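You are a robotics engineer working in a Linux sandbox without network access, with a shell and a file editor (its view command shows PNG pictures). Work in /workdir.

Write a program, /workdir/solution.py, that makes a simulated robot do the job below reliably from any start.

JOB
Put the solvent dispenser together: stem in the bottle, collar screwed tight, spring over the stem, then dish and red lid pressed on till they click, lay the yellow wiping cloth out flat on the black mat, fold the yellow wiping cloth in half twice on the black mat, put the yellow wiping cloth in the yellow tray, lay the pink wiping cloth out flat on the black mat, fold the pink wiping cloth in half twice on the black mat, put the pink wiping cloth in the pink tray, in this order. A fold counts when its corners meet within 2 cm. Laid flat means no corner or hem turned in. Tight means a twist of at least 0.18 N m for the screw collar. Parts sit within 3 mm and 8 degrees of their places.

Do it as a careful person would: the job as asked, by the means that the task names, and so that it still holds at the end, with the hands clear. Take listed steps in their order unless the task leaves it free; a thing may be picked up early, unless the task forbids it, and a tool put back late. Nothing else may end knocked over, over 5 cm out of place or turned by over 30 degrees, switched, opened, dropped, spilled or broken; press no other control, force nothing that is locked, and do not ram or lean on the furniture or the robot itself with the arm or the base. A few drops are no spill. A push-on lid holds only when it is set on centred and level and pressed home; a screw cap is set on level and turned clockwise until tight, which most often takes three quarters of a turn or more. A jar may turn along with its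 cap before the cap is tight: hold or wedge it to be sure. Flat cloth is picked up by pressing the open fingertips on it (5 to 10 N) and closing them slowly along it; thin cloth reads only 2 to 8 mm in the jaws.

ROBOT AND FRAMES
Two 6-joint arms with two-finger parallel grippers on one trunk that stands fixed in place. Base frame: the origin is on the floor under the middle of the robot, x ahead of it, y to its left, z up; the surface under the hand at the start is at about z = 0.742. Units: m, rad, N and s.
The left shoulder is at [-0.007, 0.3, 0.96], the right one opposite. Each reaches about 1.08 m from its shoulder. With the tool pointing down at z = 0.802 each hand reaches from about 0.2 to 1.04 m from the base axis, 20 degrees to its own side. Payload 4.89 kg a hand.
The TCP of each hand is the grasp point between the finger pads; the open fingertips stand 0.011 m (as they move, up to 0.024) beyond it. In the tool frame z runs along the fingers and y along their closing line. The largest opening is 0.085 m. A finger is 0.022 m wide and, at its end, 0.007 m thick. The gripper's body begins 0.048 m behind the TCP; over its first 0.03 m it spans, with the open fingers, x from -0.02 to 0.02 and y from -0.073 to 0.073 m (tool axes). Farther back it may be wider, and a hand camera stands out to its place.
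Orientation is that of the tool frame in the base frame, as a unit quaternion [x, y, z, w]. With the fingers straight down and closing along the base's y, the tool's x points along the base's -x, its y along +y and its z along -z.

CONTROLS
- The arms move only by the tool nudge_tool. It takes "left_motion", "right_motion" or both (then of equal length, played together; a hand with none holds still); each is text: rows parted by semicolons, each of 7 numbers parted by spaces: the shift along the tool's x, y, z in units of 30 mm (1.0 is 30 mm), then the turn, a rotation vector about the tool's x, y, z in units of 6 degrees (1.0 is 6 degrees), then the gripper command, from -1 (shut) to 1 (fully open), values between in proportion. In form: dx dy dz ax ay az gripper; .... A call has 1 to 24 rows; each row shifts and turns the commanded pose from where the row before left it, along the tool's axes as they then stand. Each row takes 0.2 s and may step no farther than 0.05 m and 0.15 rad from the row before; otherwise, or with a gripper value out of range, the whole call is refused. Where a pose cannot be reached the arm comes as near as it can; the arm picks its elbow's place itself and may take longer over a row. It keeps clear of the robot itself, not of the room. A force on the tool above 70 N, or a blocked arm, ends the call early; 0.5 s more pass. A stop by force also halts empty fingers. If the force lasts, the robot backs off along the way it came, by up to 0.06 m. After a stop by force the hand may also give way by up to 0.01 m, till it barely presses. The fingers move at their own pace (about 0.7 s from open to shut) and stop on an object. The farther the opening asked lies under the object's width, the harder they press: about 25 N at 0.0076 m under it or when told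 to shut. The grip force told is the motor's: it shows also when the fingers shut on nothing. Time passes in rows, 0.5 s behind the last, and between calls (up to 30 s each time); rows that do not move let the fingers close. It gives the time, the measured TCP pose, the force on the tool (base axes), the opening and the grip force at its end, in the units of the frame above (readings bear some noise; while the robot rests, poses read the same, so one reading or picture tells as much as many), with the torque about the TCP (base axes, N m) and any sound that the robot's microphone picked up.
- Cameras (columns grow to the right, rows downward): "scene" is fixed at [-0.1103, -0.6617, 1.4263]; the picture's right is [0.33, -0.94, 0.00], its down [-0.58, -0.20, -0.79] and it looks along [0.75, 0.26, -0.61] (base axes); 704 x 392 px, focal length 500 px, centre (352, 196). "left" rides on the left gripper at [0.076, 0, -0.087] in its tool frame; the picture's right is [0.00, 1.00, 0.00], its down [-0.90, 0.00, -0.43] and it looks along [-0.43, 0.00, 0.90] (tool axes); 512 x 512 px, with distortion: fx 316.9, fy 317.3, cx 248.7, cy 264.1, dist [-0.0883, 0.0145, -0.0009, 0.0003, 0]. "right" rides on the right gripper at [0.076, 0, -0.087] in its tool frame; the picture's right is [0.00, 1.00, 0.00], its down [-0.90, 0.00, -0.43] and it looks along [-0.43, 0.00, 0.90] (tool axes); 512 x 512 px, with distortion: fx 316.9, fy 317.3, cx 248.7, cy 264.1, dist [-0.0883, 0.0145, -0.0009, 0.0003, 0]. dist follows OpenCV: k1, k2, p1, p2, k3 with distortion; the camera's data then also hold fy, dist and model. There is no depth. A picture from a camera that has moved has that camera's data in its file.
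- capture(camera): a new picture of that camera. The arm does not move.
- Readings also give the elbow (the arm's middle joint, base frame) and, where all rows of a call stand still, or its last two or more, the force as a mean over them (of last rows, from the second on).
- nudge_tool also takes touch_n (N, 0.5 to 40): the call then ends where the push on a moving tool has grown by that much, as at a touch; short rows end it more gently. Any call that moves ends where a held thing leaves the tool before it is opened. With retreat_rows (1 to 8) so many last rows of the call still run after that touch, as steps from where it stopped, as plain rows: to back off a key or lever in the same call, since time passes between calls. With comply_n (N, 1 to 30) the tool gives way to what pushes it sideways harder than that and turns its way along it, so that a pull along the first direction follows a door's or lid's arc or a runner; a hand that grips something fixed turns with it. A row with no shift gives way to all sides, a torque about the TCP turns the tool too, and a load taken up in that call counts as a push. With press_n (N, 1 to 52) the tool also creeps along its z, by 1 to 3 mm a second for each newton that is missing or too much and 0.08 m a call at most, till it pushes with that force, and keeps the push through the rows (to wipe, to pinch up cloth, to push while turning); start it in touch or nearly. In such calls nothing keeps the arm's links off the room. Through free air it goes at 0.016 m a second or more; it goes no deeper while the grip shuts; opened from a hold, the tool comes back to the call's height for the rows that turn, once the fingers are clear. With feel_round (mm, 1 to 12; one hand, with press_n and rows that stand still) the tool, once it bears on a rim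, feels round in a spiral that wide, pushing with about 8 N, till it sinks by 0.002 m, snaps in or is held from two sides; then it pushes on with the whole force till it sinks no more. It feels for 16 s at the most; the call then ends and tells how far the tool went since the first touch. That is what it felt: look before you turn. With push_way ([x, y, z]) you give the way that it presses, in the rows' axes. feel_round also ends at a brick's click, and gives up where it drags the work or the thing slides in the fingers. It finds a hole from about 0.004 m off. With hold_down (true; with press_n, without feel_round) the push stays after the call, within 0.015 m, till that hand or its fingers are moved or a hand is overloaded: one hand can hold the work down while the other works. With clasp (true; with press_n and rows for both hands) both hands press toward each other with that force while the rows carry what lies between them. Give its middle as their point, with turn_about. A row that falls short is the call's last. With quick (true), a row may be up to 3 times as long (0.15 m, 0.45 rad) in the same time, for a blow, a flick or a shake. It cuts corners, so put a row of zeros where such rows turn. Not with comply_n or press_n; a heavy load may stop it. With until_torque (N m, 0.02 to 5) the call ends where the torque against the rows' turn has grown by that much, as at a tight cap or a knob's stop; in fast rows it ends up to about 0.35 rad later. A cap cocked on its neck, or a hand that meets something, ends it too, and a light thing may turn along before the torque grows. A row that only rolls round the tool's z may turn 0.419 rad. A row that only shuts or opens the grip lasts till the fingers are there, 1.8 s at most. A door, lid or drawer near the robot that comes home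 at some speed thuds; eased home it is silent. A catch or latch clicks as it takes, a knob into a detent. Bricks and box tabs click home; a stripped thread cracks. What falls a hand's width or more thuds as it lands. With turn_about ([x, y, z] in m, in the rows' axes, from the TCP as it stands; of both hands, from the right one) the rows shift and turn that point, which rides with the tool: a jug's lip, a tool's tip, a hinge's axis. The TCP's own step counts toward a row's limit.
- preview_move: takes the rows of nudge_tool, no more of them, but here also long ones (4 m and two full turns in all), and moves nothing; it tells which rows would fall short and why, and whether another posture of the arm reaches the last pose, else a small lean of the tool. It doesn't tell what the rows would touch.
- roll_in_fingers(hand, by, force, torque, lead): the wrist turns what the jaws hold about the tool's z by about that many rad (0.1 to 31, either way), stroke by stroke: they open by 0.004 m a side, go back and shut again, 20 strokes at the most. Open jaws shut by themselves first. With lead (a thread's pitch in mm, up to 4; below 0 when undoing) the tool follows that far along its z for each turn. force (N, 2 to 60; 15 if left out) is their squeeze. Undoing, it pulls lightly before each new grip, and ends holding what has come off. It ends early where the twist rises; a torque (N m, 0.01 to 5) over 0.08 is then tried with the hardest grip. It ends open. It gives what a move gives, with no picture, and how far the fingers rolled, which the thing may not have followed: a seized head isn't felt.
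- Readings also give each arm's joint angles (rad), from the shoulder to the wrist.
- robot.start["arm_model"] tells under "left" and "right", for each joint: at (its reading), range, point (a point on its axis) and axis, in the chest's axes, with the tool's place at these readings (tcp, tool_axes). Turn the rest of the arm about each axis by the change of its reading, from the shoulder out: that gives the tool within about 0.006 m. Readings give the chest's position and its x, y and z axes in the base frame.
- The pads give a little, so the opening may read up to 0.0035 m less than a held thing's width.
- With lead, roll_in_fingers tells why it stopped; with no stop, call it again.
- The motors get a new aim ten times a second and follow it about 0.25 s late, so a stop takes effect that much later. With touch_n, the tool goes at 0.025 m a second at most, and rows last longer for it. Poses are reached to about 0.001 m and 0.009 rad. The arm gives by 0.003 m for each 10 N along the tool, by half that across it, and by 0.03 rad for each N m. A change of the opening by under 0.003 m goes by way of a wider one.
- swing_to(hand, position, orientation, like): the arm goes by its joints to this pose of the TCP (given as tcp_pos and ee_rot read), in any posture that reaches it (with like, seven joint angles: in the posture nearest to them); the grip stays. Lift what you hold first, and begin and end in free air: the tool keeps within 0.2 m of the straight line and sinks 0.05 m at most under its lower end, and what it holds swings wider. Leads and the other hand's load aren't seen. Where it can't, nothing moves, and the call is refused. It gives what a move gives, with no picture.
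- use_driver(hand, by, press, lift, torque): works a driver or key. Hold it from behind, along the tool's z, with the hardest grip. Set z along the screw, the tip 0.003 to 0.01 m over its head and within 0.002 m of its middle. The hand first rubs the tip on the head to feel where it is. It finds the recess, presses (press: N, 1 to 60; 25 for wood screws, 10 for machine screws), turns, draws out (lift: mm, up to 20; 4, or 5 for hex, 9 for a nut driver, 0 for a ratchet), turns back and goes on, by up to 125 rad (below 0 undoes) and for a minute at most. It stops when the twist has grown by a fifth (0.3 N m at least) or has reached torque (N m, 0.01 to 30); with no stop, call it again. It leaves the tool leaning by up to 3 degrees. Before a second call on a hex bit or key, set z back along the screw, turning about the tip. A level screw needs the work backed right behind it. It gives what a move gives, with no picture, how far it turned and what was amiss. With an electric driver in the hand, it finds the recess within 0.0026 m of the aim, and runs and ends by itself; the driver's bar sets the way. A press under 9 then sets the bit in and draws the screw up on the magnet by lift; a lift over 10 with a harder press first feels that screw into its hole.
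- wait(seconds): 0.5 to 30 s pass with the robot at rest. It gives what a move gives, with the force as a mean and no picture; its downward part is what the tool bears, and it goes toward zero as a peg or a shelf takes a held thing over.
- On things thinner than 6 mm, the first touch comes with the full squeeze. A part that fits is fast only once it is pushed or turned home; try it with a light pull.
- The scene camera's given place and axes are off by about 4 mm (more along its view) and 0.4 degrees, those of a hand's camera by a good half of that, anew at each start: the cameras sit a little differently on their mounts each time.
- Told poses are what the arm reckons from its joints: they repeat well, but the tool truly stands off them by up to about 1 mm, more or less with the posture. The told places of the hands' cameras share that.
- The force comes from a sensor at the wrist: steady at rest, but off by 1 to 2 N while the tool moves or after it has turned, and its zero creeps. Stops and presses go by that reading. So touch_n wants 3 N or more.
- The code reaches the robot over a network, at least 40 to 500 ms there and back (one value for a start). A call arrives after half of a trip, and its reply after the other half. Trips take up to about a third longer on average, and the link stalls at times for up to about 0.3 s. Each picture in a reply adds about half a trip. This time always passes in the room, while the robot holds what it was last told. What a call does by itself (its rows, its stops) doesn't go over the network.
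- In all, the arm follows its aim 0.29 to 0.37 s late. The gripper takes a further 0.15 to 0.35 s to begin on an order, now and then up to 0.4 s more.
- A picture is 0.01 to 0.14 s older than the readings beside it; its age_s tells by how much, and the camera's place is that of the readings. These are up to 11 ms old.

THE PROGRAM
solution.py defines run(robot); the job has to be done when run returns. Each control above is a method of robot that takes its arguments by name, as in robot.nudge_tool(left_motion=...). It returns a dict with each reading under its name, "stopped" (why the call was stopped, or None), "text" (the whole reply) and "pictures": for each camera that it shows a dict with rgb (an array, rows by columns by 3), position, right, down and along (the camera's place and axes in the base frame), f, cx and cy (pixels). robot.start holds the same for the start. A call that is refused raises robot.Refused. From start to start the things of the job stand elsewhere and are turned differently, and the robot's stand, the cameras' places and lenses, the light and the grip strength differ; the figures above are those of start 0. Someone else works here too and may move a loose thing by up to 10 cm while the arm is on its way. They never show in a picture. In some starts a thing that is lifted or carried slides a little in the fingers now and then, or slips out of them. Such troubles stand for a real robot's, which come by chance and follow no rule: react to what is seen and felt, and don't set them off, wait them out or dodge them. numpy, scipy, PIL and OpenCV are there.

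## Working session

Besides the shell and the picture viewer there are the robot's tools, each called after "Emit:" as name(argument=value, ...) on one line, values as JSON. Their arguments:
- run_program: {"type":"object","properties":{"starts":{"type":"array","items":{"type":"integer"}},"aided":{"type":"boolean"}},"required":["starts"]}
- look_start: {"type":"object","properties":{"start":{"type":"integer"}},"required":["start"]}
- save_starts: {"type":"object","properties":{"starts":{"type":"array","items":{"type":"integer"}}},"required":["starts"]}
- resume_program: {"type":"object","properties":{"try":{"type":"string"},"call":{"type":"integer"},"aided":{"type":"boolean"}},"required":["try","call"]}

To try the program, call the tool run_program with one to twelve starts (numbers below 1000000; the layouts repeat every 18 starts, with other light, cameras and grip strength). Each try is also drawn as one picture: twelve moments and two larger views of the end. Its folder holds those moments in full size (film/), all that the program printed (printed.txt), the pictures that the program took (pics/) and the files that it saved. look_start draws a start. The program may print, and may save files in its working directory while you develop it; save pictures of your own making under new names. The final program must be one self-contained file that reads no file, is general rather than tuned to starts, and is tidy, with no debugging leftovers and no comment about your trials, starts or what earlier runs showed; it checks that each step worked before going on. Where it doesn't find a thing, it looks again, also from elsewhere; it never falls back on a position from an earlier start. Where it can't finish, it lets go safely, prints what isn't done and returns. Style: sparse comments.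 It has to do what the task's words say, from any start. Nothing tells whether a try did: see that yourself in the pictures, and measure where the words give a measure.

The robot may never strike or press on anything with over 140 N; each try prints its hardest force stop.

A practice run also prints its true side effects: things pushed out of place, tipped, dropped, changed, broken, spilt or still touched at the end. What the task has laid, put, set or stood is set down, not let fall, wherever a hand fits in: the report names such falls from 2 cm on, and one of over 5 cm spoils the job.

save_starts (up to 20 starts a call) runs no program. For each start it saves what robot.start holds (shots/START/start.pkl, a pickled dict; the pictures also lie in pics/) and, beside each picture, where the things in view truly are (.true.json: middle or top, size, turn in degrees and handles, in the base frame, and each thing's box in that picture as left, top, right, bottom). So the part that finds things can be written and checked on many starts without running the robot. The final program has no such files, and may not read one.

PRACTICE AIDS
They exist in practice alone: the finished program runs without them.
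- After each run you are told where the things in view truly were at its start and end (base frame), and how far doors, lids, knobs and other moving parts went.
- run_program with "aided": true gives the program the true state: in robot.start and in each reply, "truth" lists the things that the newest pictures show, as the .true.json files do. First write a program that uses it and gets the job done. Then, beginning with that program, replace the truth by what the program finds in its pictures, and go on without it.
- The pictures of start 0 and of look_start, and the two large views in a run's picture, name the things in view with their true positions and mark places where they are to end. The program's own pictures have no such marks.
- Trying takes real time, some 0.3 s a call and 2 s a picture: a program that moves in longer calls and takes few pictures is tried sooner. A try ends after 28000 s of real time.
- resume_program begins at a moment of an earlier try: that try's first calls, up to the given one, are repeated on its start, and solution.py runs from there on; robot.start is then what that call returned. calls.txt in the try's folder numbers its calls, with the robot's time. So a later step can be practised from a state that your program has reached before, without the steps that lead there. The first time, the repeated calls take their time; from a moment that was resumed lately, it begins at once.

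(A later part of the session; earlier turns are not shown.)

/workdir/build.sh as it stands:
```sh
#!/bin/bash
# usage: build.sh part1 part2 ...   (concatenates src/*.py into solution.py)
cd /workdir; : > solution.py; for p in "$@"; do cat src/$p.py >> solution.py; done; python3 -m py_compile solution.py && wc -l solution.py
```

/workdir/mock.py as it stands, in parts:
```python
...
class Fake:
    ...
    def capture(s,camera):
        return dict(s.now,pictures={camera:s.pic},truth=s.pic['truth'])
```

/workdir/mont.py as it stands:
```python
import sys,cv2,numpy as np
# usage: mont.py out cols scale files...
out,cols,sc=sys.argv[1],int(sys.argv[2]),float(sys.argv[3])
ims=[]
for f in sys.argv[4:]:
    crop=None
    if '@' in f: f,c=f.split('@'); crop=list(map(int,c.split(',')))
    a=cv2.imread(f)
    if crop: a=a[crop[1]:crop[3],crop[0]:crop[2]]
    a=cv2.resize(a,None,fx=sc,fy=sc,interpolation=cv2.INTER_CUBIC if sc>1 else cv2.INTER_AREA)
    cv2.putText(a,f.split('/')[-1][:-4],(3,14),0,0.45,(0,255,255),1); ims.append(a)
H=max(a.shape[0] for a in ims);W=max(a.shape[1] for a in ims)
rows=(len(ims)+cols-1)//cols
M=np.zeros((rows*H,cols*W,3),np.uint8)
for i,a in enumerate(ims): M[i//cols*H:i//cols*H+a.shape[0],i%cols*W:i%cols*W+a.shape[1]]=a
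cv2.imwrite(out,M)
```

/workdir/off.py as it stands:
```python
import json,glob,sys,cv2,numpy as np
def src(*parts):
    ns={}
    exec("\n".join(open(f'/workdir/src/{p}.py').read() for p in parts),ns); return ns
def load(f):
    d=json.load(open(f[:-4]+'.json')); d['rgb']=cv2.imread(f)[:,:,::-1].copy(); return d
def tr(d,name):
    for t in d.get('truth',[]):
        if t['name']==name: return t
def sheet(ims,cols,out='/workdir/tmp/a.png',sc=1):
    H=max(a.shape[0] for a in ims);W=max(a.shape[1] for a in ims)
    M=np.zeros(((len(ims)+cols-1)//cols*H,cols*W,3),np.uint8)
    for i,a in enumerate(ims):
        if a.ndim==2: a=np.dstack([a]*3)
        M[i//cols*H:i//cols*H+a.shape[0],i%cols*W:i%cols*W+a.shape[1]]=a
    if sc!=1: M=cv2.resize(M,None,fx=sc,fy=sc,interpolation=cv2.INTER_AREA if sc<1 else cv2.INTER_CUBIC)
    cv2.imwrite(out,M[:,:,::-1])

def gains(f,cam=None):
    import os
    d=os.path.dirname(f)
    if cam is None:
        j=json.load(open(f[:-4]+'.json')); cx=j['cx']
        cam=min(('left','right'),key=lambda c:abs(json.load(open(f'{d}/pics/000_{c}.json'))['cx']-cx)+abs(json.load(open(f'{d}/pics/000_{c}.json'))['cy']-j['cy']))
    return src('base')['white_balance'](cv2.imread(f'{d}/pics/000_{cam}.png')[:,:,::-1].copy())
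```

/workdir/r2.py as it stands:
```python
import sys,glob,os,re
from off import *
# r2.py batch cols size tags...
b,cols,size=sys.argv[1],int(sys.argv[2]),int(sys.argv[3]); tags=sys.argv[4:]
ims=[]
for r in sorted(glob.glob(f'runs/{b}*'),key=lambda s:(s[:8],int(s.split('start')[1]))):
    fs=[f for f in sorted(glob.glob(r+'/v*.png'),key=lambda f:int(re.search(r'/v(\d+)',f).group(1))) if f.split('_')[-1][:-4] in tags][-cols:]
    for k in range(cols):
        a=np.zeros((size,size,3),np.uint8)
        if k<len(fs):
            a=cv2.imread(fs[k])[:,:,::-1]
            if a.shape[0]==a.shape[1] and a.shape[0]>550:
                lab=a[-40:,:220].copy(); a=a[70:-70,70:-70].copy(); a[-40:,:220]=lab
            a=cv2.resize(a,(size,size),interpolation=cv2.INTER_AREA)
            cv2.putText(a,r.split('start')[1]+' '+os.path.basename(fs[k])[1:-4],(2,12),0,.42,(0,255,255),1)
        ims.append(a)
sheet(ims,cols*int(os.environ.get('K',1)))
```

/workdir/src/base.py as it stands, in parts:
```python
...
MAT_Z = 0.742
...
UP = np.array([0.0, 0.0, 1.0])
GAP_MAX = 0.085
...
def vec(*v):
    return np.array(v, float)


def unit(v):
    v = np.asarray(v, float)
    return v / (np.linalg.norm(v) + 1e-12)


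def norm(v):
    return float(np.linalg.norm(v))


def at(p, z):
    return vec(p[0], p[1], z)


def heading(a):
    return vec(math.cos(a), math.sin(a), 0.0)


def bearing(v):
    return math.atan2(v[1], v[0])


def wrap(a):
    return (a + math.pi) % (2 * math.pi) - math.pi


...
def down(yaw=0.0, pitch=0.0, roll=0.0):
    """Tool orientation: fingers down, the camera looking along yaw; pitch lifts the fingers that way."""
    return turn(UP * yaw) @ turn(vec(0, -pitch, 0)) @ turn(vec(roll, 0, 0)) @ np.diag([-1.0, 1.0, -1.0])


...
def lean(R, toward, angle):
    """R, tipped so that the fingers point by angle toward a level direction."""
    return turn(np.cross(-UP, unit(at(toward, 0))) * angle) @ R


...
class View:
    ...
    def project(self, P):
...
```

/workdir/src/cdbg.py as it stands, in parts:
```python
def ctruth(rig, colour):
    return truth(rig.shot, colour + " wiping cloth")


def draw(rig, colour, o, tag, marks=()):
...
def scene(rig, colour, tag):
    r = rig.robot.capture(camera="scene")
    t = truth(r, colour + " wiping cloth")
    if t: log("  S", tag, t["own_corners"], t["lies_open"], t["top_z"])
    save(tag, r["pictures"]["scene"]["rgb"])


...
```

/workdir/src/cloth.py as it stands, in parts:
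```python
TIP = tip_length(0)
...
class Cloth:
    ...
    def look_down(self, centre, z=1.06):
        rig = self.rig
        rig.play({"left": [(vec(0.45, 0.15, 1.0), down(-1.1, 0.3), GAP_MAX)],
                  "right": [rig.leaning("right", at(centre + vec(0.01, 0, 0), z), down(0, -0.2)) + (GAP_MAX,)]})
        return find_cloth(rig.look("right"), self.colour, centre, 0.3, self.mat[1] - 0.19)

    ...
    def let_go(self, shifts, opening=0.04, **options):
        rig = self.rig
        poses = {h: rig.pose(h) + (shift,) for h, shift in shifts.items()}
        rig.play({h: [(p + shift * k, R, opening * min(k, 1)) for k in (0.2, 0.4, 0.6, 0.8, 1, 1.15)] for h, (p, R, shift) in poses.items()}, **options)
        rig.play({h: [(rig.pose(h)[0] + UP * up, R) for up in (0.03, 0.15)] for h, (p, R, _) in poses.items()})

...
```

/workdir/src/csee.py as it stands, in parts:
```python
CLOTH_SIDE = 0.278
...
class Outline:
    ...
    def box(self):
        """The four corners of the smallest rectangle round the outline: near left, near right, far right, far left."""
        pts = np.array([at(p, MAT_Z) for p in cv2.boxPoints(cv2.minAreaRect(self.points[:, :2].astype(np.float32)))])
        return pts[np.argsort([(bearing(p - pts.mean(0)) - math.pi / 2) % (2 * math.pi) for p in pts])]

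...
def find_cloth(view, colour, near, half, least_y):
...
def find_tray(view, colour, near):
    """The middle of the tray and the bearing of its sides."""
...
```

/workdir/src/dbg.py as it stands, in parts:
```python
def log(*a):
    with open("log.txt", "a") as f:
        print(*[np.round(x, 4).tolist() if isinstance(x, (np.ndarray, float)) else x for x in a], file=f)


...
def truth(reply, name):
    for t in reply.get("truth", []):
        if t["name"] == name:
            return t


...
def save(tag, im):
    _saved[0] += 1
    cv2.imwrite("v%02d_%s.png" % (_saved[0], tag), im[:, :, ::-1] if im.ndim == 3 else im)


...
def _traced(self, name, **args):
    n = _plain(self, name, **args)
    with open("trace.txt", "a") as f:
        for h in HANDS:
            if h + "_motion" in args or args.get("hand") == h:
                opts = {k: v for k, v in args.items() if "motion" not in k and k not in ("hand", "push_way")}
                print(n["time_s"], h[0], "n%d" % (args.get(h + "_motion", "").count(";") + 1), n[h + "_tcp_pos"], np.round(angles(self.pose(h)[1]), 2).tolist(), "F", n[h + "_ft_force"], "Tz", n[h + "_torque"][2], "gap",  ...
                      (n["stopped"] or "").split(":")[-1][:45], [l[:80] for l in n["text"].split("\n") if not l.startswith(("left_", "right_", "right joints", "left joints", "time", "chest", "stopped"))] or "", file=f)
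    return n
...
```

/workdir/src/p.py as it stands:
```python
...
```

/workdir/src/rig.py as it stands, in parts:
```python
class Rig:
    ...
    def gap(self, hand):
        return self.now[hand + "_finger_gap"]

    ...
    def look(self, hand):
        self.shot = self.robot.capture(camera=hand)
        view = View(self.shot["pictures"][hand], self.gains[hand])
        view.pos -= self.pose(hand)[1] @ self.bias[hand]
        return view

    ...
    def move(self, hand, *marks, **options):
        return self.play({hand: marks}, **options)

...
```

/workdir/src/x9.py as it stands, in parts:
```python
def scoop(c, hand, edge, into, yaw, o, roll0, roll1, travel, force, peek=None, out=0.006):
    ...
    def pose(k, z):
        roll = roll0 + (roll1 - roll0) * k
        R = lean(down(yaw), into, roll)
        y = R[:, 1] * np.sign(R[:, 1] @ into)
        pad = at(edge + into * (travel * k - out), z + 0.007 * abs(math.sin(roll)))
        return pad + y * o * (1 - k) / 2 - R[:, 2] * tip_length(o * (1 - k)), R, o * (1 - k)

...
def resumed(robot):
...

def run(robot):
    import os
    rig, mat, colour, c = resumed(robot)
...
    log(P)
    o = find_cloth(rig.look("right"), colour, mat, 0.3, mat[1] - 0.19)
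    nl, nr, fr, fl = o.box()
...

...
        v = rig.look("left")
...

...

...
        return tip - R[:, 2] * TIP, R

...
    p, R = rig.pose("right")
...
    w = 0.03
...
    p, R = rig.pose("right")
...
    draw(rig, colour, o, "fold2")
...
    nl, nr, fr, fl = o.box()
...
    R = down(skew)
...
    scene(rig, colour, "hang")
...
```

View /workdir/tmp/a.png

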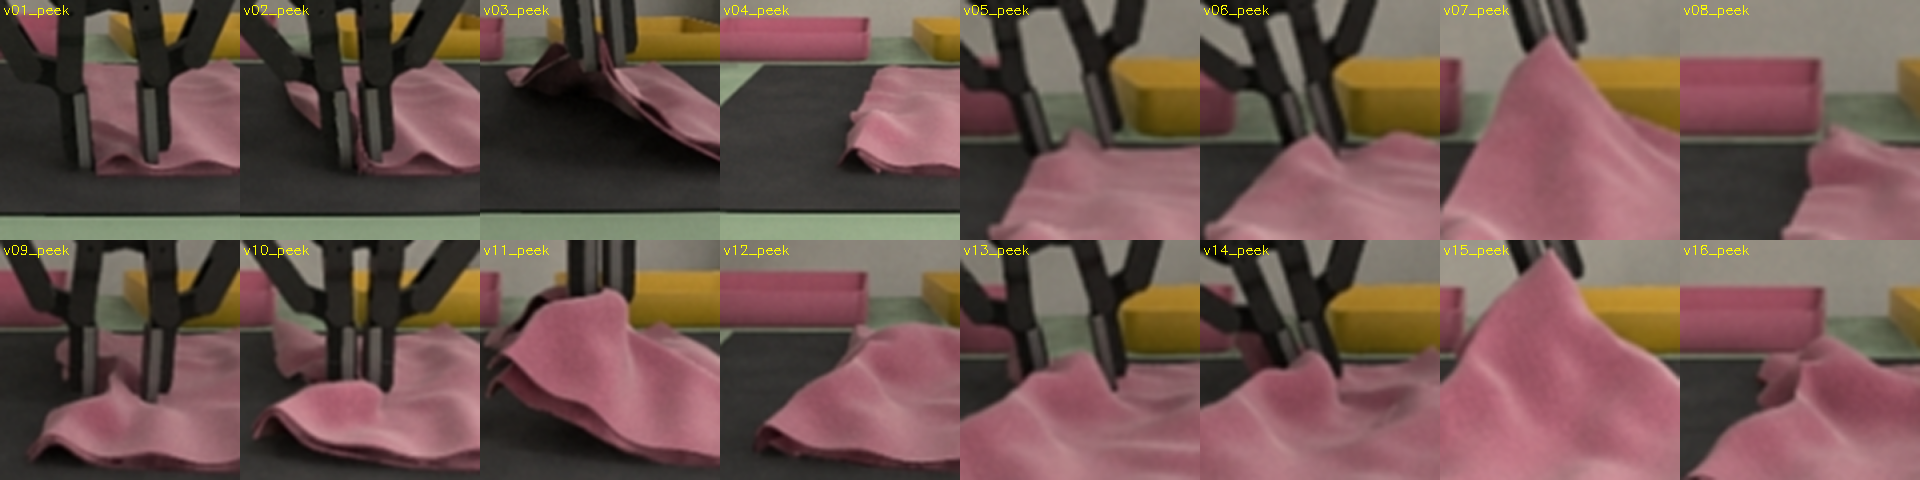

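```bash
cd /workdir
python3 - <<'E'
s=open('src/x9.py').read()
s=s[:s.index('def run(robot)')]+'''def run(robot):
    import os
    rig, mat, colour, c = resumed(robot)
    rng = np.random.default_rng(int.from_bytes(os.urandom(4), "big"))
    P = {k: v[rng.integers(len(v))] for k, v in CHOICES.items()}
    log(P)
    o = find_cloth(rig.look("right"), colour, mat, 0.3, mat[1] - 0.19)
    nl, nr, fr, fl = o.box()
    start, end = (nr + fr) / 2, (nl + fl) / 2
    way = unit(end - start)
    yaw = bearing(way) - math.pi / 2
    rig.move("left", (end + vec(-0.2, 0.16, 0.13), down(-0.8, 0.9), GAP_MAX))

    def peek(tag="peek"):
        v = rig.look("left")
        u = v.project(at(c.tip("right"), (MAT_Z + c.tip("right")[2]) / 2)).astype(int)
        n = int(317 * 0.13 / norm(v.pos - c.tip("right")))
        save(tag, cv2.resize(cv2.getRectSubPix(v.rgb, (2 * n, 2 * n), (int(u[0]), int(u[1])))[::-1, ::-1], (300, 300), interpolation=cv2.INTER_CUBIC))

    t = P["travel"]
    scoop(c, "right", start, way, yaw, t, 0.15, 0.15, t, 8)
    held = t - 0.006
    radius = norm(end - start) / 2 - held
    middle = (start + end) / 2

    def on_arc(a):
        R = lean(down(yaw), way, 0.15 + (P["roll"] - 0.15) * a / math.pi)
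        tip = middle - way * (radius - 0.003 * a / math.pi) * math.cos(a) + UP * (P["high"] * radius * math.sin(a) + 0.004 + 0.011 * a / math.pi)
        return tip - R[:, 2] * TIP, R

    rig.move("right", *[on_arc(a) for a in np.radians((20, 40, 60, 80, 100))]); peek()
    rig.move("right", *[on_arc(a) for a in np.radians((120, 140, 160, 170, 180))]); peek()
    p, R = rig.pose("right")
    log("gap", rig.gap("right"), ctruth(rig, colour)["own_corners"])
    w = 0.03
    y = R[:, 1] * np.sign(R[:, 1] @ way)
    rig.move("right", *[(p + (way + UP * 2 * abs(y[2])) * w / 2 * k, R, w * k) for k in (0.25, 0.5, 0.75, 1, 1)]); peek()
    p, R = rig.pose("right")
    rig.move("right", (p + way * 0.045, R), (p + way * 0.05 + UP * 0.08, R), step=0.012)
    o = c.look_down(mat + vec(0, 0.05, 0), 0.97)
    draw(rig, colour, o, "fold2")
    if o.area > 0.33 * CLOTH_SIDE ** 2: return
    tray = find_tray(rig.shot and rig.look("right"), colour, mat + vec(0.05, -0.29, 0))
    tr = truth(robot.capture(camera="scene"), colour + " tray")
    log("tray", tray, tr)
    middle, skew = np.array(tr["top"]), math.radians(tr["yaw"] + 90)
    nl, nr, fr, fl = o.box()
    way = unit(nl + fl - nr - fr)
    yaw = bearing(way) - math.pi / 2
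    t = P["travel2"]
    scoop(c, "right", (nr + fr) / 2, way, yaw, t, 0.25, 0.25, t, 8)
    tip = c.tip("right")
    side = heading(skew - math.pi / 2)
    end = at(middle + side * (0.0695 - t + 0.006), 0.744)
    R = down(skew)
    h = P["carry"]
    rig.move("right", *[(q + UP * TIP, R) for q in (tip + UP * 0.04, at(tip - way * 0.02, MAT_Z + h))], step=0.03)
    scene(rig, colour, "hang")
    rig.move("right", *[(q + UP * TIP, R) for q in (at(end - side * 0.11, MAT_Z + h), end - side * 0.05 + UP * 0.06, end + side * 0.004 + UP * 0.03, end + UP * 0.012)], step=0.03)
    c.let_go({"right": side * 0.014}, 0.03)
    rig.move("right", (at(middle, 0.95), down(0, -0.2), GAP_MAX))
    draw(rig, colour, find_cloth(rig.look("right"), colour, middle, 0.15, -9), "end")
'''
open('src/x9.py','w').write(s)
open('src/p.py','w').write('''CHOICES = dict(travel=(0.03, 0.04), roll=(0.0, -0.5), high=(0.6, 0.9), travel2=(0.04, 0.05), carry=(0.09, 0.13))
''')
E
./build.sh base see csee rig dbg cdbg cloth p x9
```

```text
1216 solution.py
```

Emit:
resume_program(try="018_start396", call=105, aided=true)

```text
start 396: the program ran to its end; ended at 210 s after 16 calls; force stops 0; side effects: none; picture: runs/020_start396/film.png
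truly, at the start (base frame, m): pump stem middle [0.967, -0.609, 0.751], turned 172.0 degrees; bronze spring middle [0.89, -0.495, 0.748], turned 4.0 degrees; screw collar middle [0.825, -0.502, 0.749], turned 12.0 degrees; steel dish middle [0.868, -0.578, 0.749], turned 90.0 degrees; red dust lid middle [0.947, -0.46, 0.748], turned 152.0 degrees; yellow wiping cloth middle [0.534, -0.106, 0.755], its own corners [[0.466, -0.011, 0.74], [0.477, -0.12, 0.741], [0.483, -0.166, 0.755], [0.662, -0.058, 0.741]], 33% lying open; black mat top [0.6, -0.435, 0.742], turned -90.0 degrees; yellow tray top [0.517, -0.729, 0.744], turned -86.0 degrees; pink wiping cloth middle [0.79, -0.099, 0.758], its own corners [[0.779, -0.095, 0.741], [0.834, -0.173, 0.779], [0.75, -0.104, 0.774], [0.823, -0.014, 0.741]], 25% lying open; pink tray top [0.766, -0.727, 0.744], turned -90.0 degrees; brass thumb nut middle [0.545, 0.067, 0.748], turned -90.0 degrees; brass thumb nut middle [0.607, 0.067, 0.748], turned -90.0 degrees; mist hood middle [0.545, 0.128, 0.765], turned -90.0 degrees; mist hood middle [0.607, 0.128, 0.765], turned -90.0 degrees; mist hood middle [0.545, 0.19, 0.765], turned -90.0 degrees; red link plug middle [0.67, 0.13, 0.752], turned -90.0 degrees
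truly, at the end (base frame, m): pump stem middle [0.967, -0.609, 0.751], turned 172.0 degrees; bronze spring middle [0.89, -0.495, 0.748], turned 4.0 degrees; screw collar middle [0.825, -0.502, 0.749], turned 12.0 degrees; steel dish middle [0.868, -0.578, 0.749], turned 90.0 degrees; red dust lid middle [0.947, -0.46, 0.748], turned 152.0 degrees; yellow wiping cloth middle [0.534, -0.106, 0.755], its own corners [[0.466, -0.011, 0.74], [0.477, -0.12, 0.741], [0.483, -0.166, 0.755], [0.662, -0.058, 0.741]], 33% lying open; black mat top [0.6, -0.435, 0.742], turned -90.0 degrees; pink wiping cloth middle [0.603, -0.382, 0.748], its own corners [[0.644, -0.297, 0.759], [0.697, -0.444, 0.743], [0.661, -0.295, 0.743], [0.663, -0.298, 0.748]], 33% lying open; pink tray top [0.766, -0.727, 0.744], turned -90.0 degrees; dispenser bottle middle [0.84, -0.435, 0.786], turned -90.0 degrees; yellow tray middle [0.517, -0.729, 0.755], turned -86.0 degrees; pink tray middle [0.766, -0.727, 0.755], turned -90.0 degrees
```

Emit:
resume_program(try="018_start396", call=105, aided=true)

```text
start 396: the program ran to its end; ended at 230 s after 29 calls; force stops 0; side effects: none; picture: runs/021_start396/film.png
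truly, at the start (base frame, m): pump stem middle [0.967, -0.609, 0.751], turned 172.0 degrees; bronze spring middle [0.89, -0.495, 0.748], turned 4.0 degrees; screw collar middle [0.825, -0.502, 0.749], turned 12.0 degrees; steel dish middle [0.868, -0.578, 0.749], turned 90.0 degrees; red dust lid middle [0.947, -0.46, 0.748], turned 152.0 degrees; yellow wiping cloth middle [0.534, -0.106, 0.755], its own corners [[0.466, -0.011, 0.74], [0.477, -0.12, 0.741], [0.483, -0.166, 0.755], [0.662, -0.058, 0.741]], 33% lying open; black mat top [0.6, -0.435, 0.742], turned -90.0 degrees; yellow tray top [0.517, -0.729, 0.744], turned -86.0 degrees; pink wiping cloth middle [0.79, -0.099, 0.758], its own corners [[0.779, -0.095, 0.741], [0.834, -0.173, 0.779], [0.75, -0.104, 0.774], [0.823, -0.014, 0.741]], 25% lying open; pink tray top [0.766, -0.727, 0.744], turned -90.0 degrees; brass thumb nut middle [0.545, 0.067, 0.748], turned -90.0 degrees; brass thumb nut middle [0.607, 0.067, 0.748], turned -90.0 degrees; mist hood middle [0.545, 0.128, 0.765], turned -90.0 degrees; mist hood middle [0.607, 0.128, 0.765], turned -90.0 degrees; mist hood middle [0.545, 0.19, 0.765], turned -90.0 degrees; red link plug middle [0.67, 0.13, 0.752], turned -90.0 degrees
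truly, at the end (base frame, m): pump stem middle [0.967, -0.609, 0.751], turned 172.0 degrees; bronze spring middle [0.89, -0.495, 0.748], turned 4.0 degrees; screw collar middle [0.825, -0.502, 0.749], turned 12.0 degrees; steel dish middle [0.868, -0.578, 0.749], turned 90.0 degrees; red dust lid middle [0.947, -0.46, 0.748], turned 152.0 degrees; yellow wiping cloth middle [0.534, -0.106, 0.755], its own corners [[0.466, -0.011, 0.74], [0.477, -0.12, 0.741], [0.483, -0.166, 0.755], [0.662, -0.058, 0.741]], 33% lying open; black mat top [0.6, -0.435, 0.742], turned -90.0 degrees; yellow tray top [0.517, -0.729, 0.744], turned -86.0 degrees; pink wiping cloth middle [0.765, -0.711, 0.749], its own corners [[0.821, -0.639, 0.757], [0.832, -0.66, 0.755], [0.827, -0.641, 0.745], [0.827, -0.64, 0.748]], 26% lying open; pink tray top [0.766, -0.727, 0.744], turned -90.0 degrees; pink tray middle [0.766, -0.727, 0.755], turned -90.0 degrees; yellow tray middle [0.517, -0.729, 0.755], turned -86.0 degrees; dispenser bottle middle [0.84, -0.435, 0.786], turned -90.0 degrees
```

```bash
cd /workdir; F=""; for R in $(ls -d runs/* | sort | tail -2); do echo $R; ls -l --time-style=full-iso $R/calls.txt | cut -c30-; cat $R/log.txt | cut -c1-170; done; python3 r2.py 02 6 320 peek fold2 hang end
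```

```text
runs/020_start396
 1970-01-01 00:00:00.000000000 +0000 runs/020_start396/calls.txt
{'travel': 0.03, 'roll': -0.5, 'high': 0.9, 'travel2': 0.04, 'carry': 0.09}
touch 0.0007 [0.5, 0.0, 0.3]
  at 0.0006 0.0152 [0.5, -6.2, 6.6]
  at 0.0035 0.0016 [0.9, 1.4, 9.1]
gap 0.0016 [[0.648, -0.297, 0.753], [0.697, -0.444, 0.743], [0.661, -0.295, 0.743], [0.663, -0.298, 0.748]]
  T fold2 [[0.644, -0.297, 0.759], [0.697, -0.444, 0.743], [0.661, -0.295, 0.743], [0.663, -0.298, 0.748]] 0.33 0.774 
runs/021_start396
 1970-01-01 00:00:00.000000000 +0000 runs/021_start396/calls.txt
{'travel': 0.04, 'roll': -0.5, 'high': 0.9, 'travel2': 0.04, 'carry': 0.13}
touch 0.0005 [-0.1, -0.1, -0.1]
  at 0.0004 0.0205 [-0.1, -5.8, 5.6]
  at 0.0053 0.0053 [0.4, -3.4, 8.2]
gap 0.0044 [[0.654, -0.328, 0.773], [0.655, -0.35, 0.766], [0.661, -0.294, 0.743], [0.663, -0.297, 0.747]]
  T fold2 [[0.658, -0.297, 0.757], [0.659, -0.302, 0.757], [0.661, -0.294, 0.743], [0.663, -0.297, 0.747]] 0.26 0.762 
tray None {'name': 'pink tray', 'top': [0.766, -0.727, 0.744], 'size': [0.184, 0.184], 'yaw': -90.0}
touch 0.0005 [0.4, 0.9, 1.1]
  at 0.0002 0.0205 [-0.6, -5.1, 4.8]
  at 0.0032 0.0032 [0.5, -3.7, 8.7]
  S hang [[0.643, -0.379, 0.75], [0.651, -0.396, 0.758], [0.648, -0.386, 0.743], [0.649, -0.385, 0.744]] 0.1 0.884
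  T end [[0.821, -0.639, 0.757], [0.832, -0.66, 0.755], [0.827, -0.641, 0.745], [0.827, -0.64, 0.748]] 0.26 0.769 
```

View /workdir/tmp/a.png

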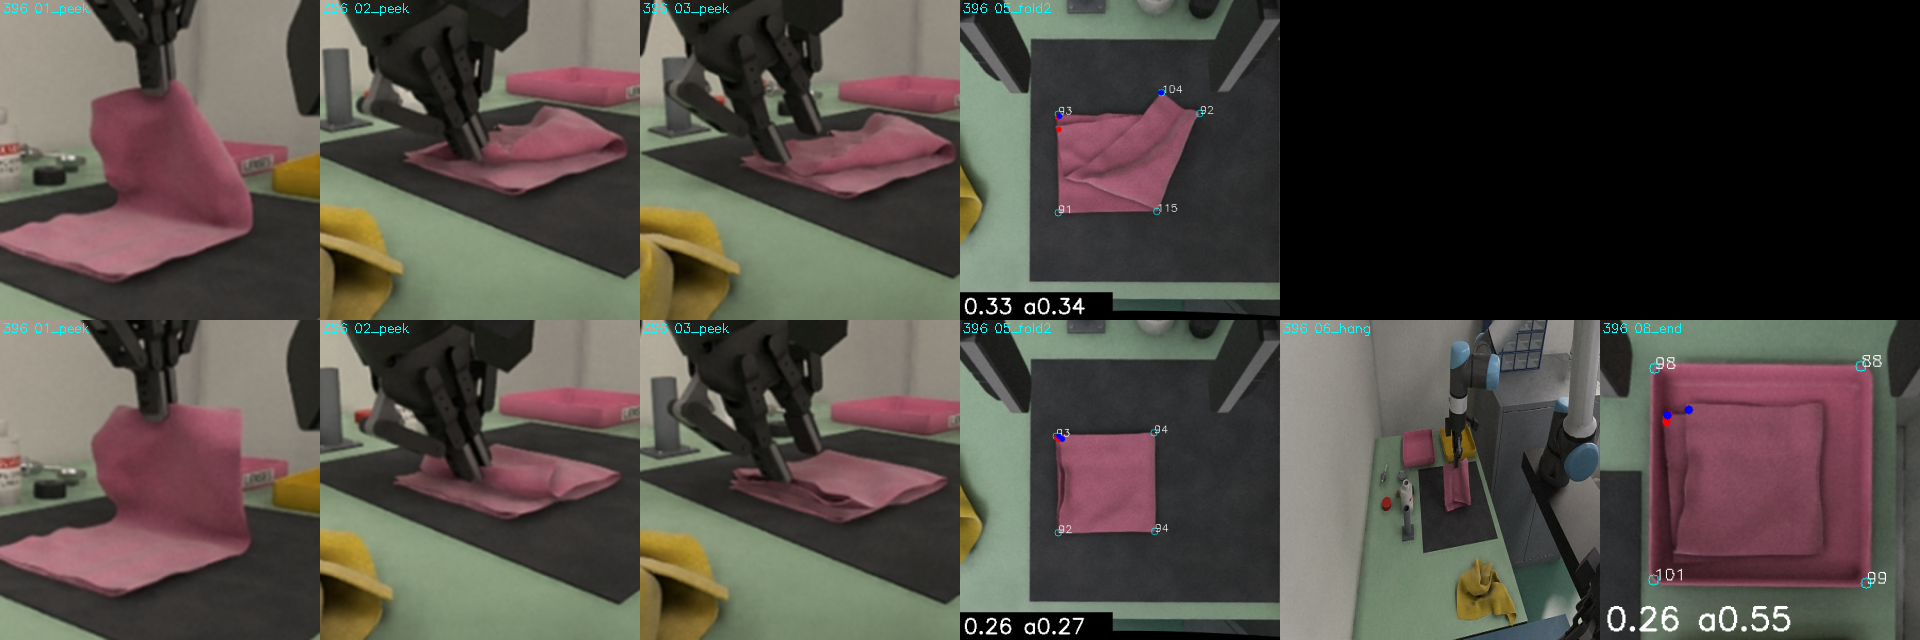

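```bash
cd /workdir
python3 - <<'E'
s=open('src/x9.py').read()
s=s[:s.index('    tray = find_tray')]+'''    rig.move("left", (end + vec(-0.22, 0.0, 0.12), down(-0.35, 0.95), GAP_MAX))
    for side, v in TESTS:
        log("TEST", side, v)
        nl, nr, fr, fl = o.box()
        edge, other = ((nr + fr) / 2, (nl + fl) / 2) if side == "right" else ((fl + fr) / 2, (nl + nr) / 2)
        way = unit(other - edge)
        yaw = wrap(bearing(way) - math.pi / 2)
        scoop(c, "right", edge, way, yaw, *v, peek=peek)
        tip = c.tip("right")
        R = down(yaw)
        end = edge + way * (v[3] - 0.006)
        rig.move("right", *[(q + UP * TIP, R) for q in (tip + UP * 0.04 + way * 0.02, at(end + way * 0.09, MAT_Z + 0.145))], step=0.03)
        peek()
        log("  hang", rig.gap("right"), ctruth(rig, colour)["own_corners"])
        rig.move("right", *[(q + UP * TIP, R) for q in (end + way * 0.05 + UP * 0.06, end - way * 0.004 + UP * 0.03, end + UP * 0.012)], step=0.03)
        c.let_go({"right": -way * 0.016}, 0.035)
        rig.move("right", (at(mat + vec(0, 0.05, 0), 0.95), down(0, -0.2), GAP_MAX))
        o = find_cloth(rig.look("right"), colour, mat, 0.3, mat[1] - 0.19)
        draw(rig, colour, o, "end")
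'''
s=s.replace("    rig.move(\"right\", *[on_arc(a) for a in np.radians((20, 40, 60, 80, 100))]); peek()","    rig.move(\"right\", *[on_arc(a) for a in np.radians((20, 40, 60, 80, 100))])")
s=s.replace('scoop(c, "right", start, way, yaw, t, 0.15, 0.15, t, 8)','scoop(c, "right", start, way, yaw, t, 0.12, 0.35, t, 8)').replace("0.15 + (P[\"roll\"] - 0.15)","0.35 + (P[\"roll\"] - 0.35)").replace("170, 180))]); peek()","170, 180))])").replace("1, 1)]); peek()","1, 1)])").replace('int(317 * 0.13','int(317 * 0.1')
open('src/x9.py','w').write(s)
open('src/p.py','w').write('''CHOICES = dict(travel=(0.045,), roll=(-0.5,), high=(0.9,))
TESTS = [("right", (0.05, 0.15, 0.5, 0.05, 8)), ("right", (0.04, 0.7, 0.7, 0.028, 8)), ("far", (0.055, 0.15, 0.45, 0.055, 8))]
''')
E
./build.sh base see csee rig dbg cdbg cloth p x9
```

```text
1216 solution.py
```

Emit:
resume_program(try="018_start396", call=105, aided=true)

```text
start 396: the program ran to its end; ended at 262 s after 56 calls; force stops 0; side effects: none; picture: runs/022_start396/film.png
truly, at the start (base frame, m): pump stem middle [0.967, -0.609, 0.751], turned 172.0 degrees; bronze spring middle [0.89, -0.495, 0.748], turned 4.0 degrees; screw collar middle [0.825, -0.502, 0.749], turned 12.0 degrees; steel dish middle [0.868, -0.578, 0.749], turned 90.0 degrees; red dust lid middle [0.947, -0.46, 0.748], turned 152.0 degrees; yellow wiping cloth middle [0.534, -0.106, 0.755], its own corners [[0.466, -0.011, 0.74], [0.477, -0.12, 0.741], [0.483, -0.166, 0.755], [0.662, -0.058, 0.741]], 33% lying open; black mat top [0.6, -0.435, 0.742], turned -90.0 degrees; yellow tray top [0.517, -0.729, 0.744], turned -86.0 degrees; pink wiping cloth middle [0.79, -0.099, 0.758], its own corners [[0.779, -0.095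, 0.741], [0.834, -0.173, 0.779], [0.75, -0.104, 0.774], [0.823, -0.014, 0.741]], 25% lying open; pink tray top [0.766, -0.727, 0.744], turned -90.0 degrees; brass thumb nut middle [0.545, 0.067, 0.748], turned -90.0 degrees; brass thumb nut middle [0.607, 0.067, 0.748], turned -90.0 degrees; mist hood middle [0.545, 0.128, 0.765], turned -90.0 degrees; mist hood middle [0.607, 0.128, 0.765], turned -90.0 degrees; mist hood middle [0.545, 0.19, 0.765], turned -90.0 degrees; red link plug middle [0.67, 0.13, 0.752], turned -90.0 degrees
truly, at the end (base frame, m): pump stem middle [0.967, -0.609, 0.751], turned 172.0 degrees; bronze spring middle [0.89, -0.495, 0.748], turned 4.0 degrees; screw collar middle [0.825, -0.502, 0.749], turned 12.0 degrees; steel dish middle [0.868, -0.578, 0.749], turned 90.0 degrees; red dust lid middle [0.947, -0.46, 0.748], turned 152.0 degrees; yellow wiping cloth middle [0.534, -0.106, 0.755], its own corners [[0.466, -0.011, 0.74], [0.477, -0.12, 0.741], [0.483, -0.166, 0.755], [0.662, -0.058, 0.741]], 33% lying open; black mat top [0.6, -0.435, 0.742], turned -90.0 degrees; pink wiping cloth middle [0.598, -0.362, 0.746], its own corners [[0.658, -0.295, 0.755], [0.662, -0.302, 0.755], [0.661, -0.294, 0.743], [0.663, -0.297, 0.747]], 27% lying open; pink tray top [0.766, -0.727, 0.744], turned -90.0 degrees; dispenser bottle middle [0.84, -0.435, 0.786], turned -90.0 degrees; yellow tray middle [0.517, -0.729, 0.755], turned -86.0 degrees; pink tray middle [0.766, -0.727, 0.755], turned -90.0 degrees
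```

```bash
cd /workdir; R=$(ls -d runs/* | sort | tail -1); cat $R/log.txt | cut -c1-170; python3 r2.py ${R:5:3} 13 280 peek fold2 hang end; python3 - <<'E'
import cv2,numpy as np
a=cv2.imread('tmp/a.png'); t=[a[:,i*280:(i+1)*280] for i in range(13)]; z=t[0]*0
cv2.imwrite('tmp/a.png',np.vstack([np.hstack(t[:5]),np.hstack([z]+t[5:9]),np.hstack([z]+t[9:13])]))
E
```

```text
{'travel': 0.045, 'roll': -0.5, 'high': 0.9}
touch 0.0008 [0.0, 0.9, 1.1]
  at 0.0003 0.0232 [-0.1, -6.1, 7.0]
  at 0.0009 0.0044 [0.6, -3.6, 5.1]
gap 0.0039 [[0.664, -0.569, 0.744], [0.662, -0.573, 0.743], [0.661, -0.295, 0.743], [0.663, -0.298, 0.747]]
  T fold2 [[0.658, -0.295, 0.755], [0.662, -0.302, 0.755], [0.661, -0.294, 0.743], [0.663, -0.297, 0.747]] 0.27 0.762 
TEST right (0.05, 0.15, 0.5, 0.05, 8)
touch 0.1956 [-0.2, -0.1, 0.0]
  at 0.1921 0.0499 [-0.1, -0.1, 0.0]
  at 0.1962 0.0189 [-0.2, -0.5, 0.0]
  hang 0.0 [[0.658, -0.295, 0.755], [0.662, -0.302, 0.755], [0.661, -0.294, 0.743], [0.663, -0.297, 0.747]]
  T end [[0.658, -0.295, 0.755], [0.662, -0.302, 0.755], [0.661, -0.294, 0.743], [0.663, -0.297, 0.747]] 0.27 0.762 
TEST right (0.04, 0.7, 0.7, 0.028, 8)
touch 0.1729 [-0.1, 0.0, 0.1]
  at 0.178 0.0405 [0.1, -0.2, 0.2]
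  at 0.1845 0.0152 [-0.5, 0.0, -0.2]
  hang 0.0 [[0.658, -0.295, 0.755], [0.662, -0.302, 0.755], [0.661, -0.294, 0.743], [0.663, -0.297, 0.747]]
  T end [[0.658, -0.295, 0.755], [0.662, -0.302, 0.755], [0.661, -0.294, 0.743], [0.663, -0.297, 0.747]] 0.27 0.762 
TEST far (0.055, 0.15, 0.45, 0.055, 8)
touch 0.1271 [0.2, -0.1, -0.2]
  at 0.1232 0.0552 [0.0, -0.3, 0.0]
  at 0.127 0.0205 [0.2, 0.0, -0.2]
  hang 0.0 [[0.658, -0.295, 0.755], [0.662, -0.302, 0.755], [0.661, -0.294, 0.743], [0.663, -0.297, 0.747]]
  T end [[0.658, -0.295, 0.755], [0.662, -0.302, 0.755], [0.661, -0.294, 0.743], [0.663, -0.297, 0.747]] 0.27 0.762 
```

View /workdir/tmp/a.png

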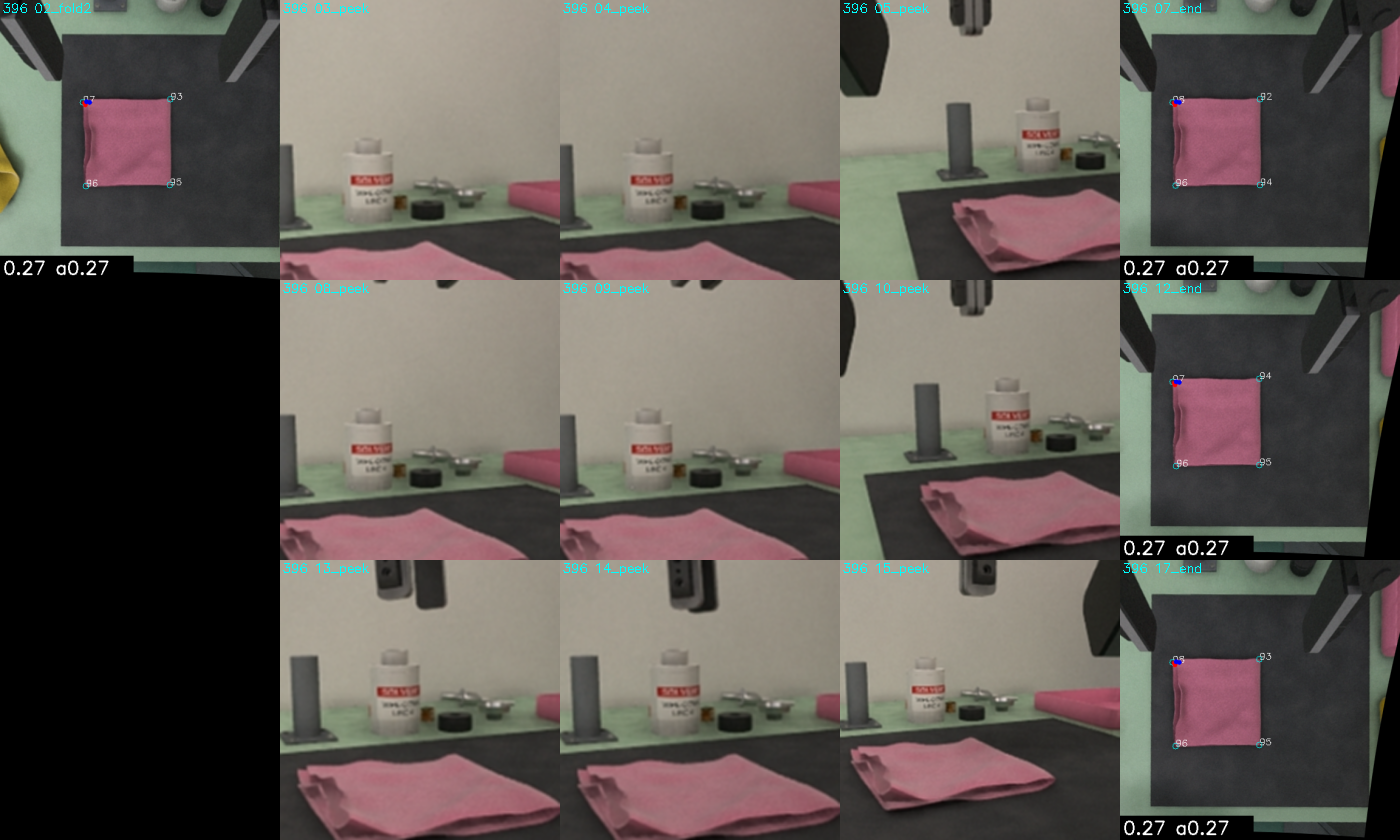

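```bash
cd /workdir; sed -n 13,20p runs/022_start396/trace.txt | cut -c1-260; grep -m3 -i "short\|near" runs/022_start396/printed.txt | cut -c1-300; python3 mont.py tmp/a.png 2 2 runs/021_start396/v05_fold2.png@150,150,400,420 runs/022_start396/v02_fold2.png@150,150,400,420
```

```text
212.9 r n6 [0.609, -0.3868, 0.9633] [-0.01, -0.19, 0.0] F [-0.8, -0.5, -0.4] Tz -0.03 gap 0.0499 0.1   ['right hand out of reach, approached as far as the arm can: row 1 (row 1: the arm']
213.9 r n21 [0.6091, -0.3871, 0.9623] [-0.01, -0.19, 0.0] F [0.0, -0.1, 0.1] Tz 0.01 gap 0.0499 0.2 {'touch_n': 5}  ['right hand out of reach, approached as far as the arm can: row 1 (row 1: the arm']
214.9 r n20 [0.6091, -0.3871, 0.9624] [-0.01, -0.19, 0.0] F [-0.2, -0.1, 0.0] Tz 0.0 gap 0.0499 0.1 {'touch_n': 5}  ['right hand out of reach, approached as far as the arm can: row 1 (row 1: the arm']
215.9 r n7 [0.6091, -0.3871, 0.9624] [-0.01, -0.19, 0.0] F [-0.1, -0.1, 0.0] Tz -0.01 gap 0.0499 0.0 {'press_n': 8}  ['right hand out of reach, approached as far as the arm can: row 1 (row 1: the arm']
217.8 r n8 [0.6091, -0.3871, 0.9624] [-0.01, -0.19, 0.0] F [-0.2, -0.5, 0.0] Tz 0.0 gap 0.0189 0.1 {'press_n': 8}  ['right hand out of reach, approached as far as the arm can: row 1 (row 1: the arm']
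220.0 r n6 [0.5946, -0.3026, 0.9106] [0.01, 0.0, 0.0] F [-0.3, -0.1, 0.3] Tz -0.01 gap 0.0 30.9   
222.0 r n8 [0.5961, -0.3567, 0.8196] [0.01, -0.0, -0.0] F [-0.1, 0.4, 0.2] Tz -0.01 gap 0.0 30.9   ['right hand out of reach, approached as far as the arm can: row 5 (row 5: the arm']
223.9 r n6 [0.596, -0.3565, 0.8196] [0.01, -0.0, -0.0] F [0.3, 0.6, 0.1] Tz 0.01 gap 0.014 0.0   ['right hand out of reach, approached as far as the arm can: row 2 (row 2: the arm']
```

View /workdir/tmp/a.png

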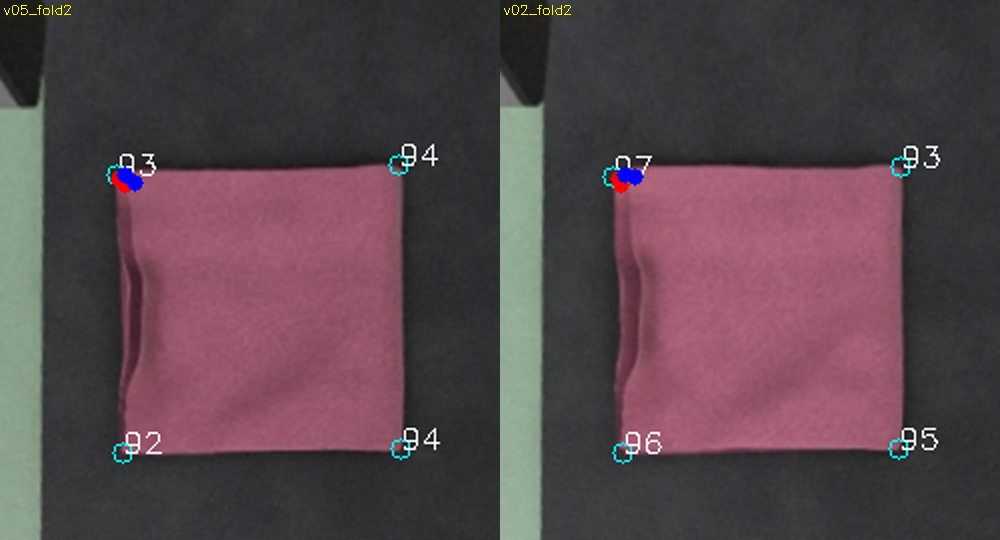

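```bash
cd /workdir; sed -i 's/rig.move("left", (end + vec(-0.22, 0.0, 0.12), down(-0.35, 0.95), GAP_MAX))/rig.move("left", (end + vec(-0.19, 0.13, 0.12), down(-0.9, 0.95), GAP_MAX))/; s/CHOICES = dict(travel=(0.045,), roll=(-0.5,), high=(0.9,))/CHOICES = dict(travel=(0.045,), roll=(-0.2,), high=(0.75,))/' src/x9.py src/p.py; sed -i 's/l\[:80\] for l in n\["text"\]/l[:200] for l in n["text"]/' src/dbg.py; ./build.sh base see csee rig dbg cdbg cloth p x9; cat > tmp/g.py <<'E'
import cv2,numpy as np
a=cv2.imread('tmp/a.png'); t=[a[:,i*280:(i+1)*280] for i in range(13)]; z=t[0]*0
cv2.imwrite('tmp/a.png',np.vstack([np.hstack(t[:5]),np.hstack([z]+t[5:9]),np.hstack([z]+t[9:13])]))
E
```

```text
1216 solution.py
```

Emit:
resume_program(try="018_start396", call=105, aided=true)

```text
start 396: the program ran to its end; ended at 274 s after 53 calls; force stops 0; side effects: none; picture: runs/023_start396/film.png
truly, at the start (base frame, m): pump stem middle [0.967, -0.609, 0.751], turned 172.0 degrees; bronze spring middle [0.89, -0.495, 0.748], turned 4.0 degrees; screw collar middle [0.825, -0.502, 0.749], turned 12.0 degrees; steel dish middle [0.868, -0.578, 0.749], turned 90.0 degrees; red dust lid middle [0.947, -0.46, 0.748], turned 152.0 degrees; yellow wiping cloth middle [0.534, -0.106, 0.755], its own corners [[0.466, -0.011, 0.74], [0.477, -0.12, 0.741], [0.483, -0.166, 0.755], [0.662, -0.058, 0.741]], 33% lying open; black mat top [0.6, -0.435, 0.742], turned -90.0 degrees; yellow tray top [0.517, -0.729, 0.744], turned -86.0 degrees; pink wiping cloth middle [0.79, -0.099, 0.758], its own corners [[0.779, -0.095, 0.741], [0.834, -0.173, 0.779], [0.75, -0.104, 0.774], [0.823, -0.014, 0.741]], 25% lying open; pink tray top [0.766, -0.727, 0.744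], turned -90.0 degrees; brass thumb nut middle [0.545, 0.067, 0.748], turned -90.0 degrees; brass thumb nut middle [0.607, 0.067, 0.748], turned -90.0 degrees; mist hood middle [0.545, 0.128, 0.765], turned -90.0 degrees; mist hood middle [0.607, 0.128, 0.765], turned -90.0 degrees; mist hood middle [0.545, 0.19, 0.765], turned -90.0 degrees; red link plug middle [0.67, 0.13, 0.752], turned -90.0 degrees
truly, at the end (base frame, m): pump stem middle [0.967, -0.609, 0.751], turned 172.0 degrees; bronze spring middle [0.89, -0.495, 0.748], turned 4.0 degrees; screw collar middle [0.825, -0.502, 0.749], turned 12.0 degrees; steel dish middle [0.868, -0.578, 0.749], turned 90.0 degrees; red dust lid middle [0.947, -0.46, 0.748], turned 152.0 degrees; yellow wiping cloth middle [0.534, -0.106, 0.755], its own corners [[0.466, -0.011, 0.74], [0.477, -0.12, 0.741], [0.483, -0.166, 0.755], [0.662, -0.058, 0.741]], 33% lying open; black mat top [0.6, -0.435, 0.742], turned -90.0 degrees; pink wiping cloth middle [0.585, -0.397, 0.755], its own corners [[0.647, -0.354, 0.744], [0.644, -0.332, 0.749], [0.639, -0.401, 0.745], [0.644, -0.345, 0.743]], 21% lying open; pink tray top [0.766, -0.727, 0.744], turned -90.0 degrees; dispenser bottle middle [0.84, -0.435, 0.786], turned -90.0 degrees; yellow tray middle [0.517, -0.729, 0.755], turned -86.0 degrees; pink tray middle [0.766, -0.727, 0.755], turned -90.0 degrees
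```

```bash
cd /workdir; R=$(ls -d runs/* | sort | tail -1); cat $R/log.txt | cut -c1-170; grep -m2 reach $R/trace.txt | cut -c100-; python3 r2.py ${R:5:3} 13 280 peek fold2 hang end; python3 tmp/g.py
```

```text
{'travel': 0.045, 'roll': -0.2, 'high': 0.75}
touch 0.0007 [-0.1, 0.0, -0.2]
  at 0.0003 0.0232 [-0.8, -6.7, 7.9]
  at 0.001 0.0044 [-0.1, -3.5, 5.2]
gap 0.0039 [[0.664, -0.569, 0.744], [0.662, -0.573, 0.743], [0.661, -0.295, 0.743], [0.663, -0.298, 0.747]]
  T fold2 [[0.66, -0.296, 0.755], [0.662, -0.303, 0.755], [0.661, -0.294, 0.743], [0.663, -0.297, 0.747]] 0.27 0.763 
TEST right (0.05, 0.15, 0.5, 0.05, 8)
touch 0.0006 [-0.3, 1.0, 1.0]
  at 0.0003 0.0255 [0.0, -5.3, 7.8]
  at 0.0034 0.0039 [2.4, 0.0, 6.8]
  hang 0.0037 [[0.653, -0.285, 0.782], [0.659, -0.274, 0.792], [0.664, -0.304, 0.765], [0.659, -0.291, 0.783]]
  T end [[0.666, -0.322, 0.746], [0.663, -0.312, 0.744], [0.669, -0.329, 0.743], [0.667, -0.339, 0.746]] 0.22 0.778 
TEST right (0.04, 0.7, 0.7, 0.028, 8)
touch -0.0003 [-0.7, 0.4, 1.1]
  at -0.0003 0.0196 [-2.4, -4.6, 5.4]
  at 0.0029 0.0037 [-3.2, 0.6, 10.4]
  hang 0.0032 [[0.655, -0.31, 0.773], [0.659, -0.307, 0.779], [0.654, -0.328, 0.753], [0.656, -0.315, 0.777]]
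  T end [[0.662, -0.334, 0.747], [0.66, -0.322, 0.748], [0.655, -0.329, 0.743], [0.661, -0.342, 0.745]] 0.23 0.768 
TEST far (0.055, 0.15, 0.45, 0.055, 8)
touch 0.0038 [0.1, -0.4, 3.0]
  at 0.0002 0.026 [4.5, 0.2, 5.4]
  at 0.0043 0.0064 [0.1, 0.5, 9.5]
  hang 0.0048 [[0.54, -0.36, 0.885], [0.547, -0.35, 0.882], [0.582, -0.349, 0.776], [0.54, -0.361, 0.885]]
  T end [[0.647, -0.354, 0.744], [0.644, -0.332, 0.749], [0.639, -0.401, 0.745], [0.644, -0.345, 0.743]] 0.21 0.775 
```

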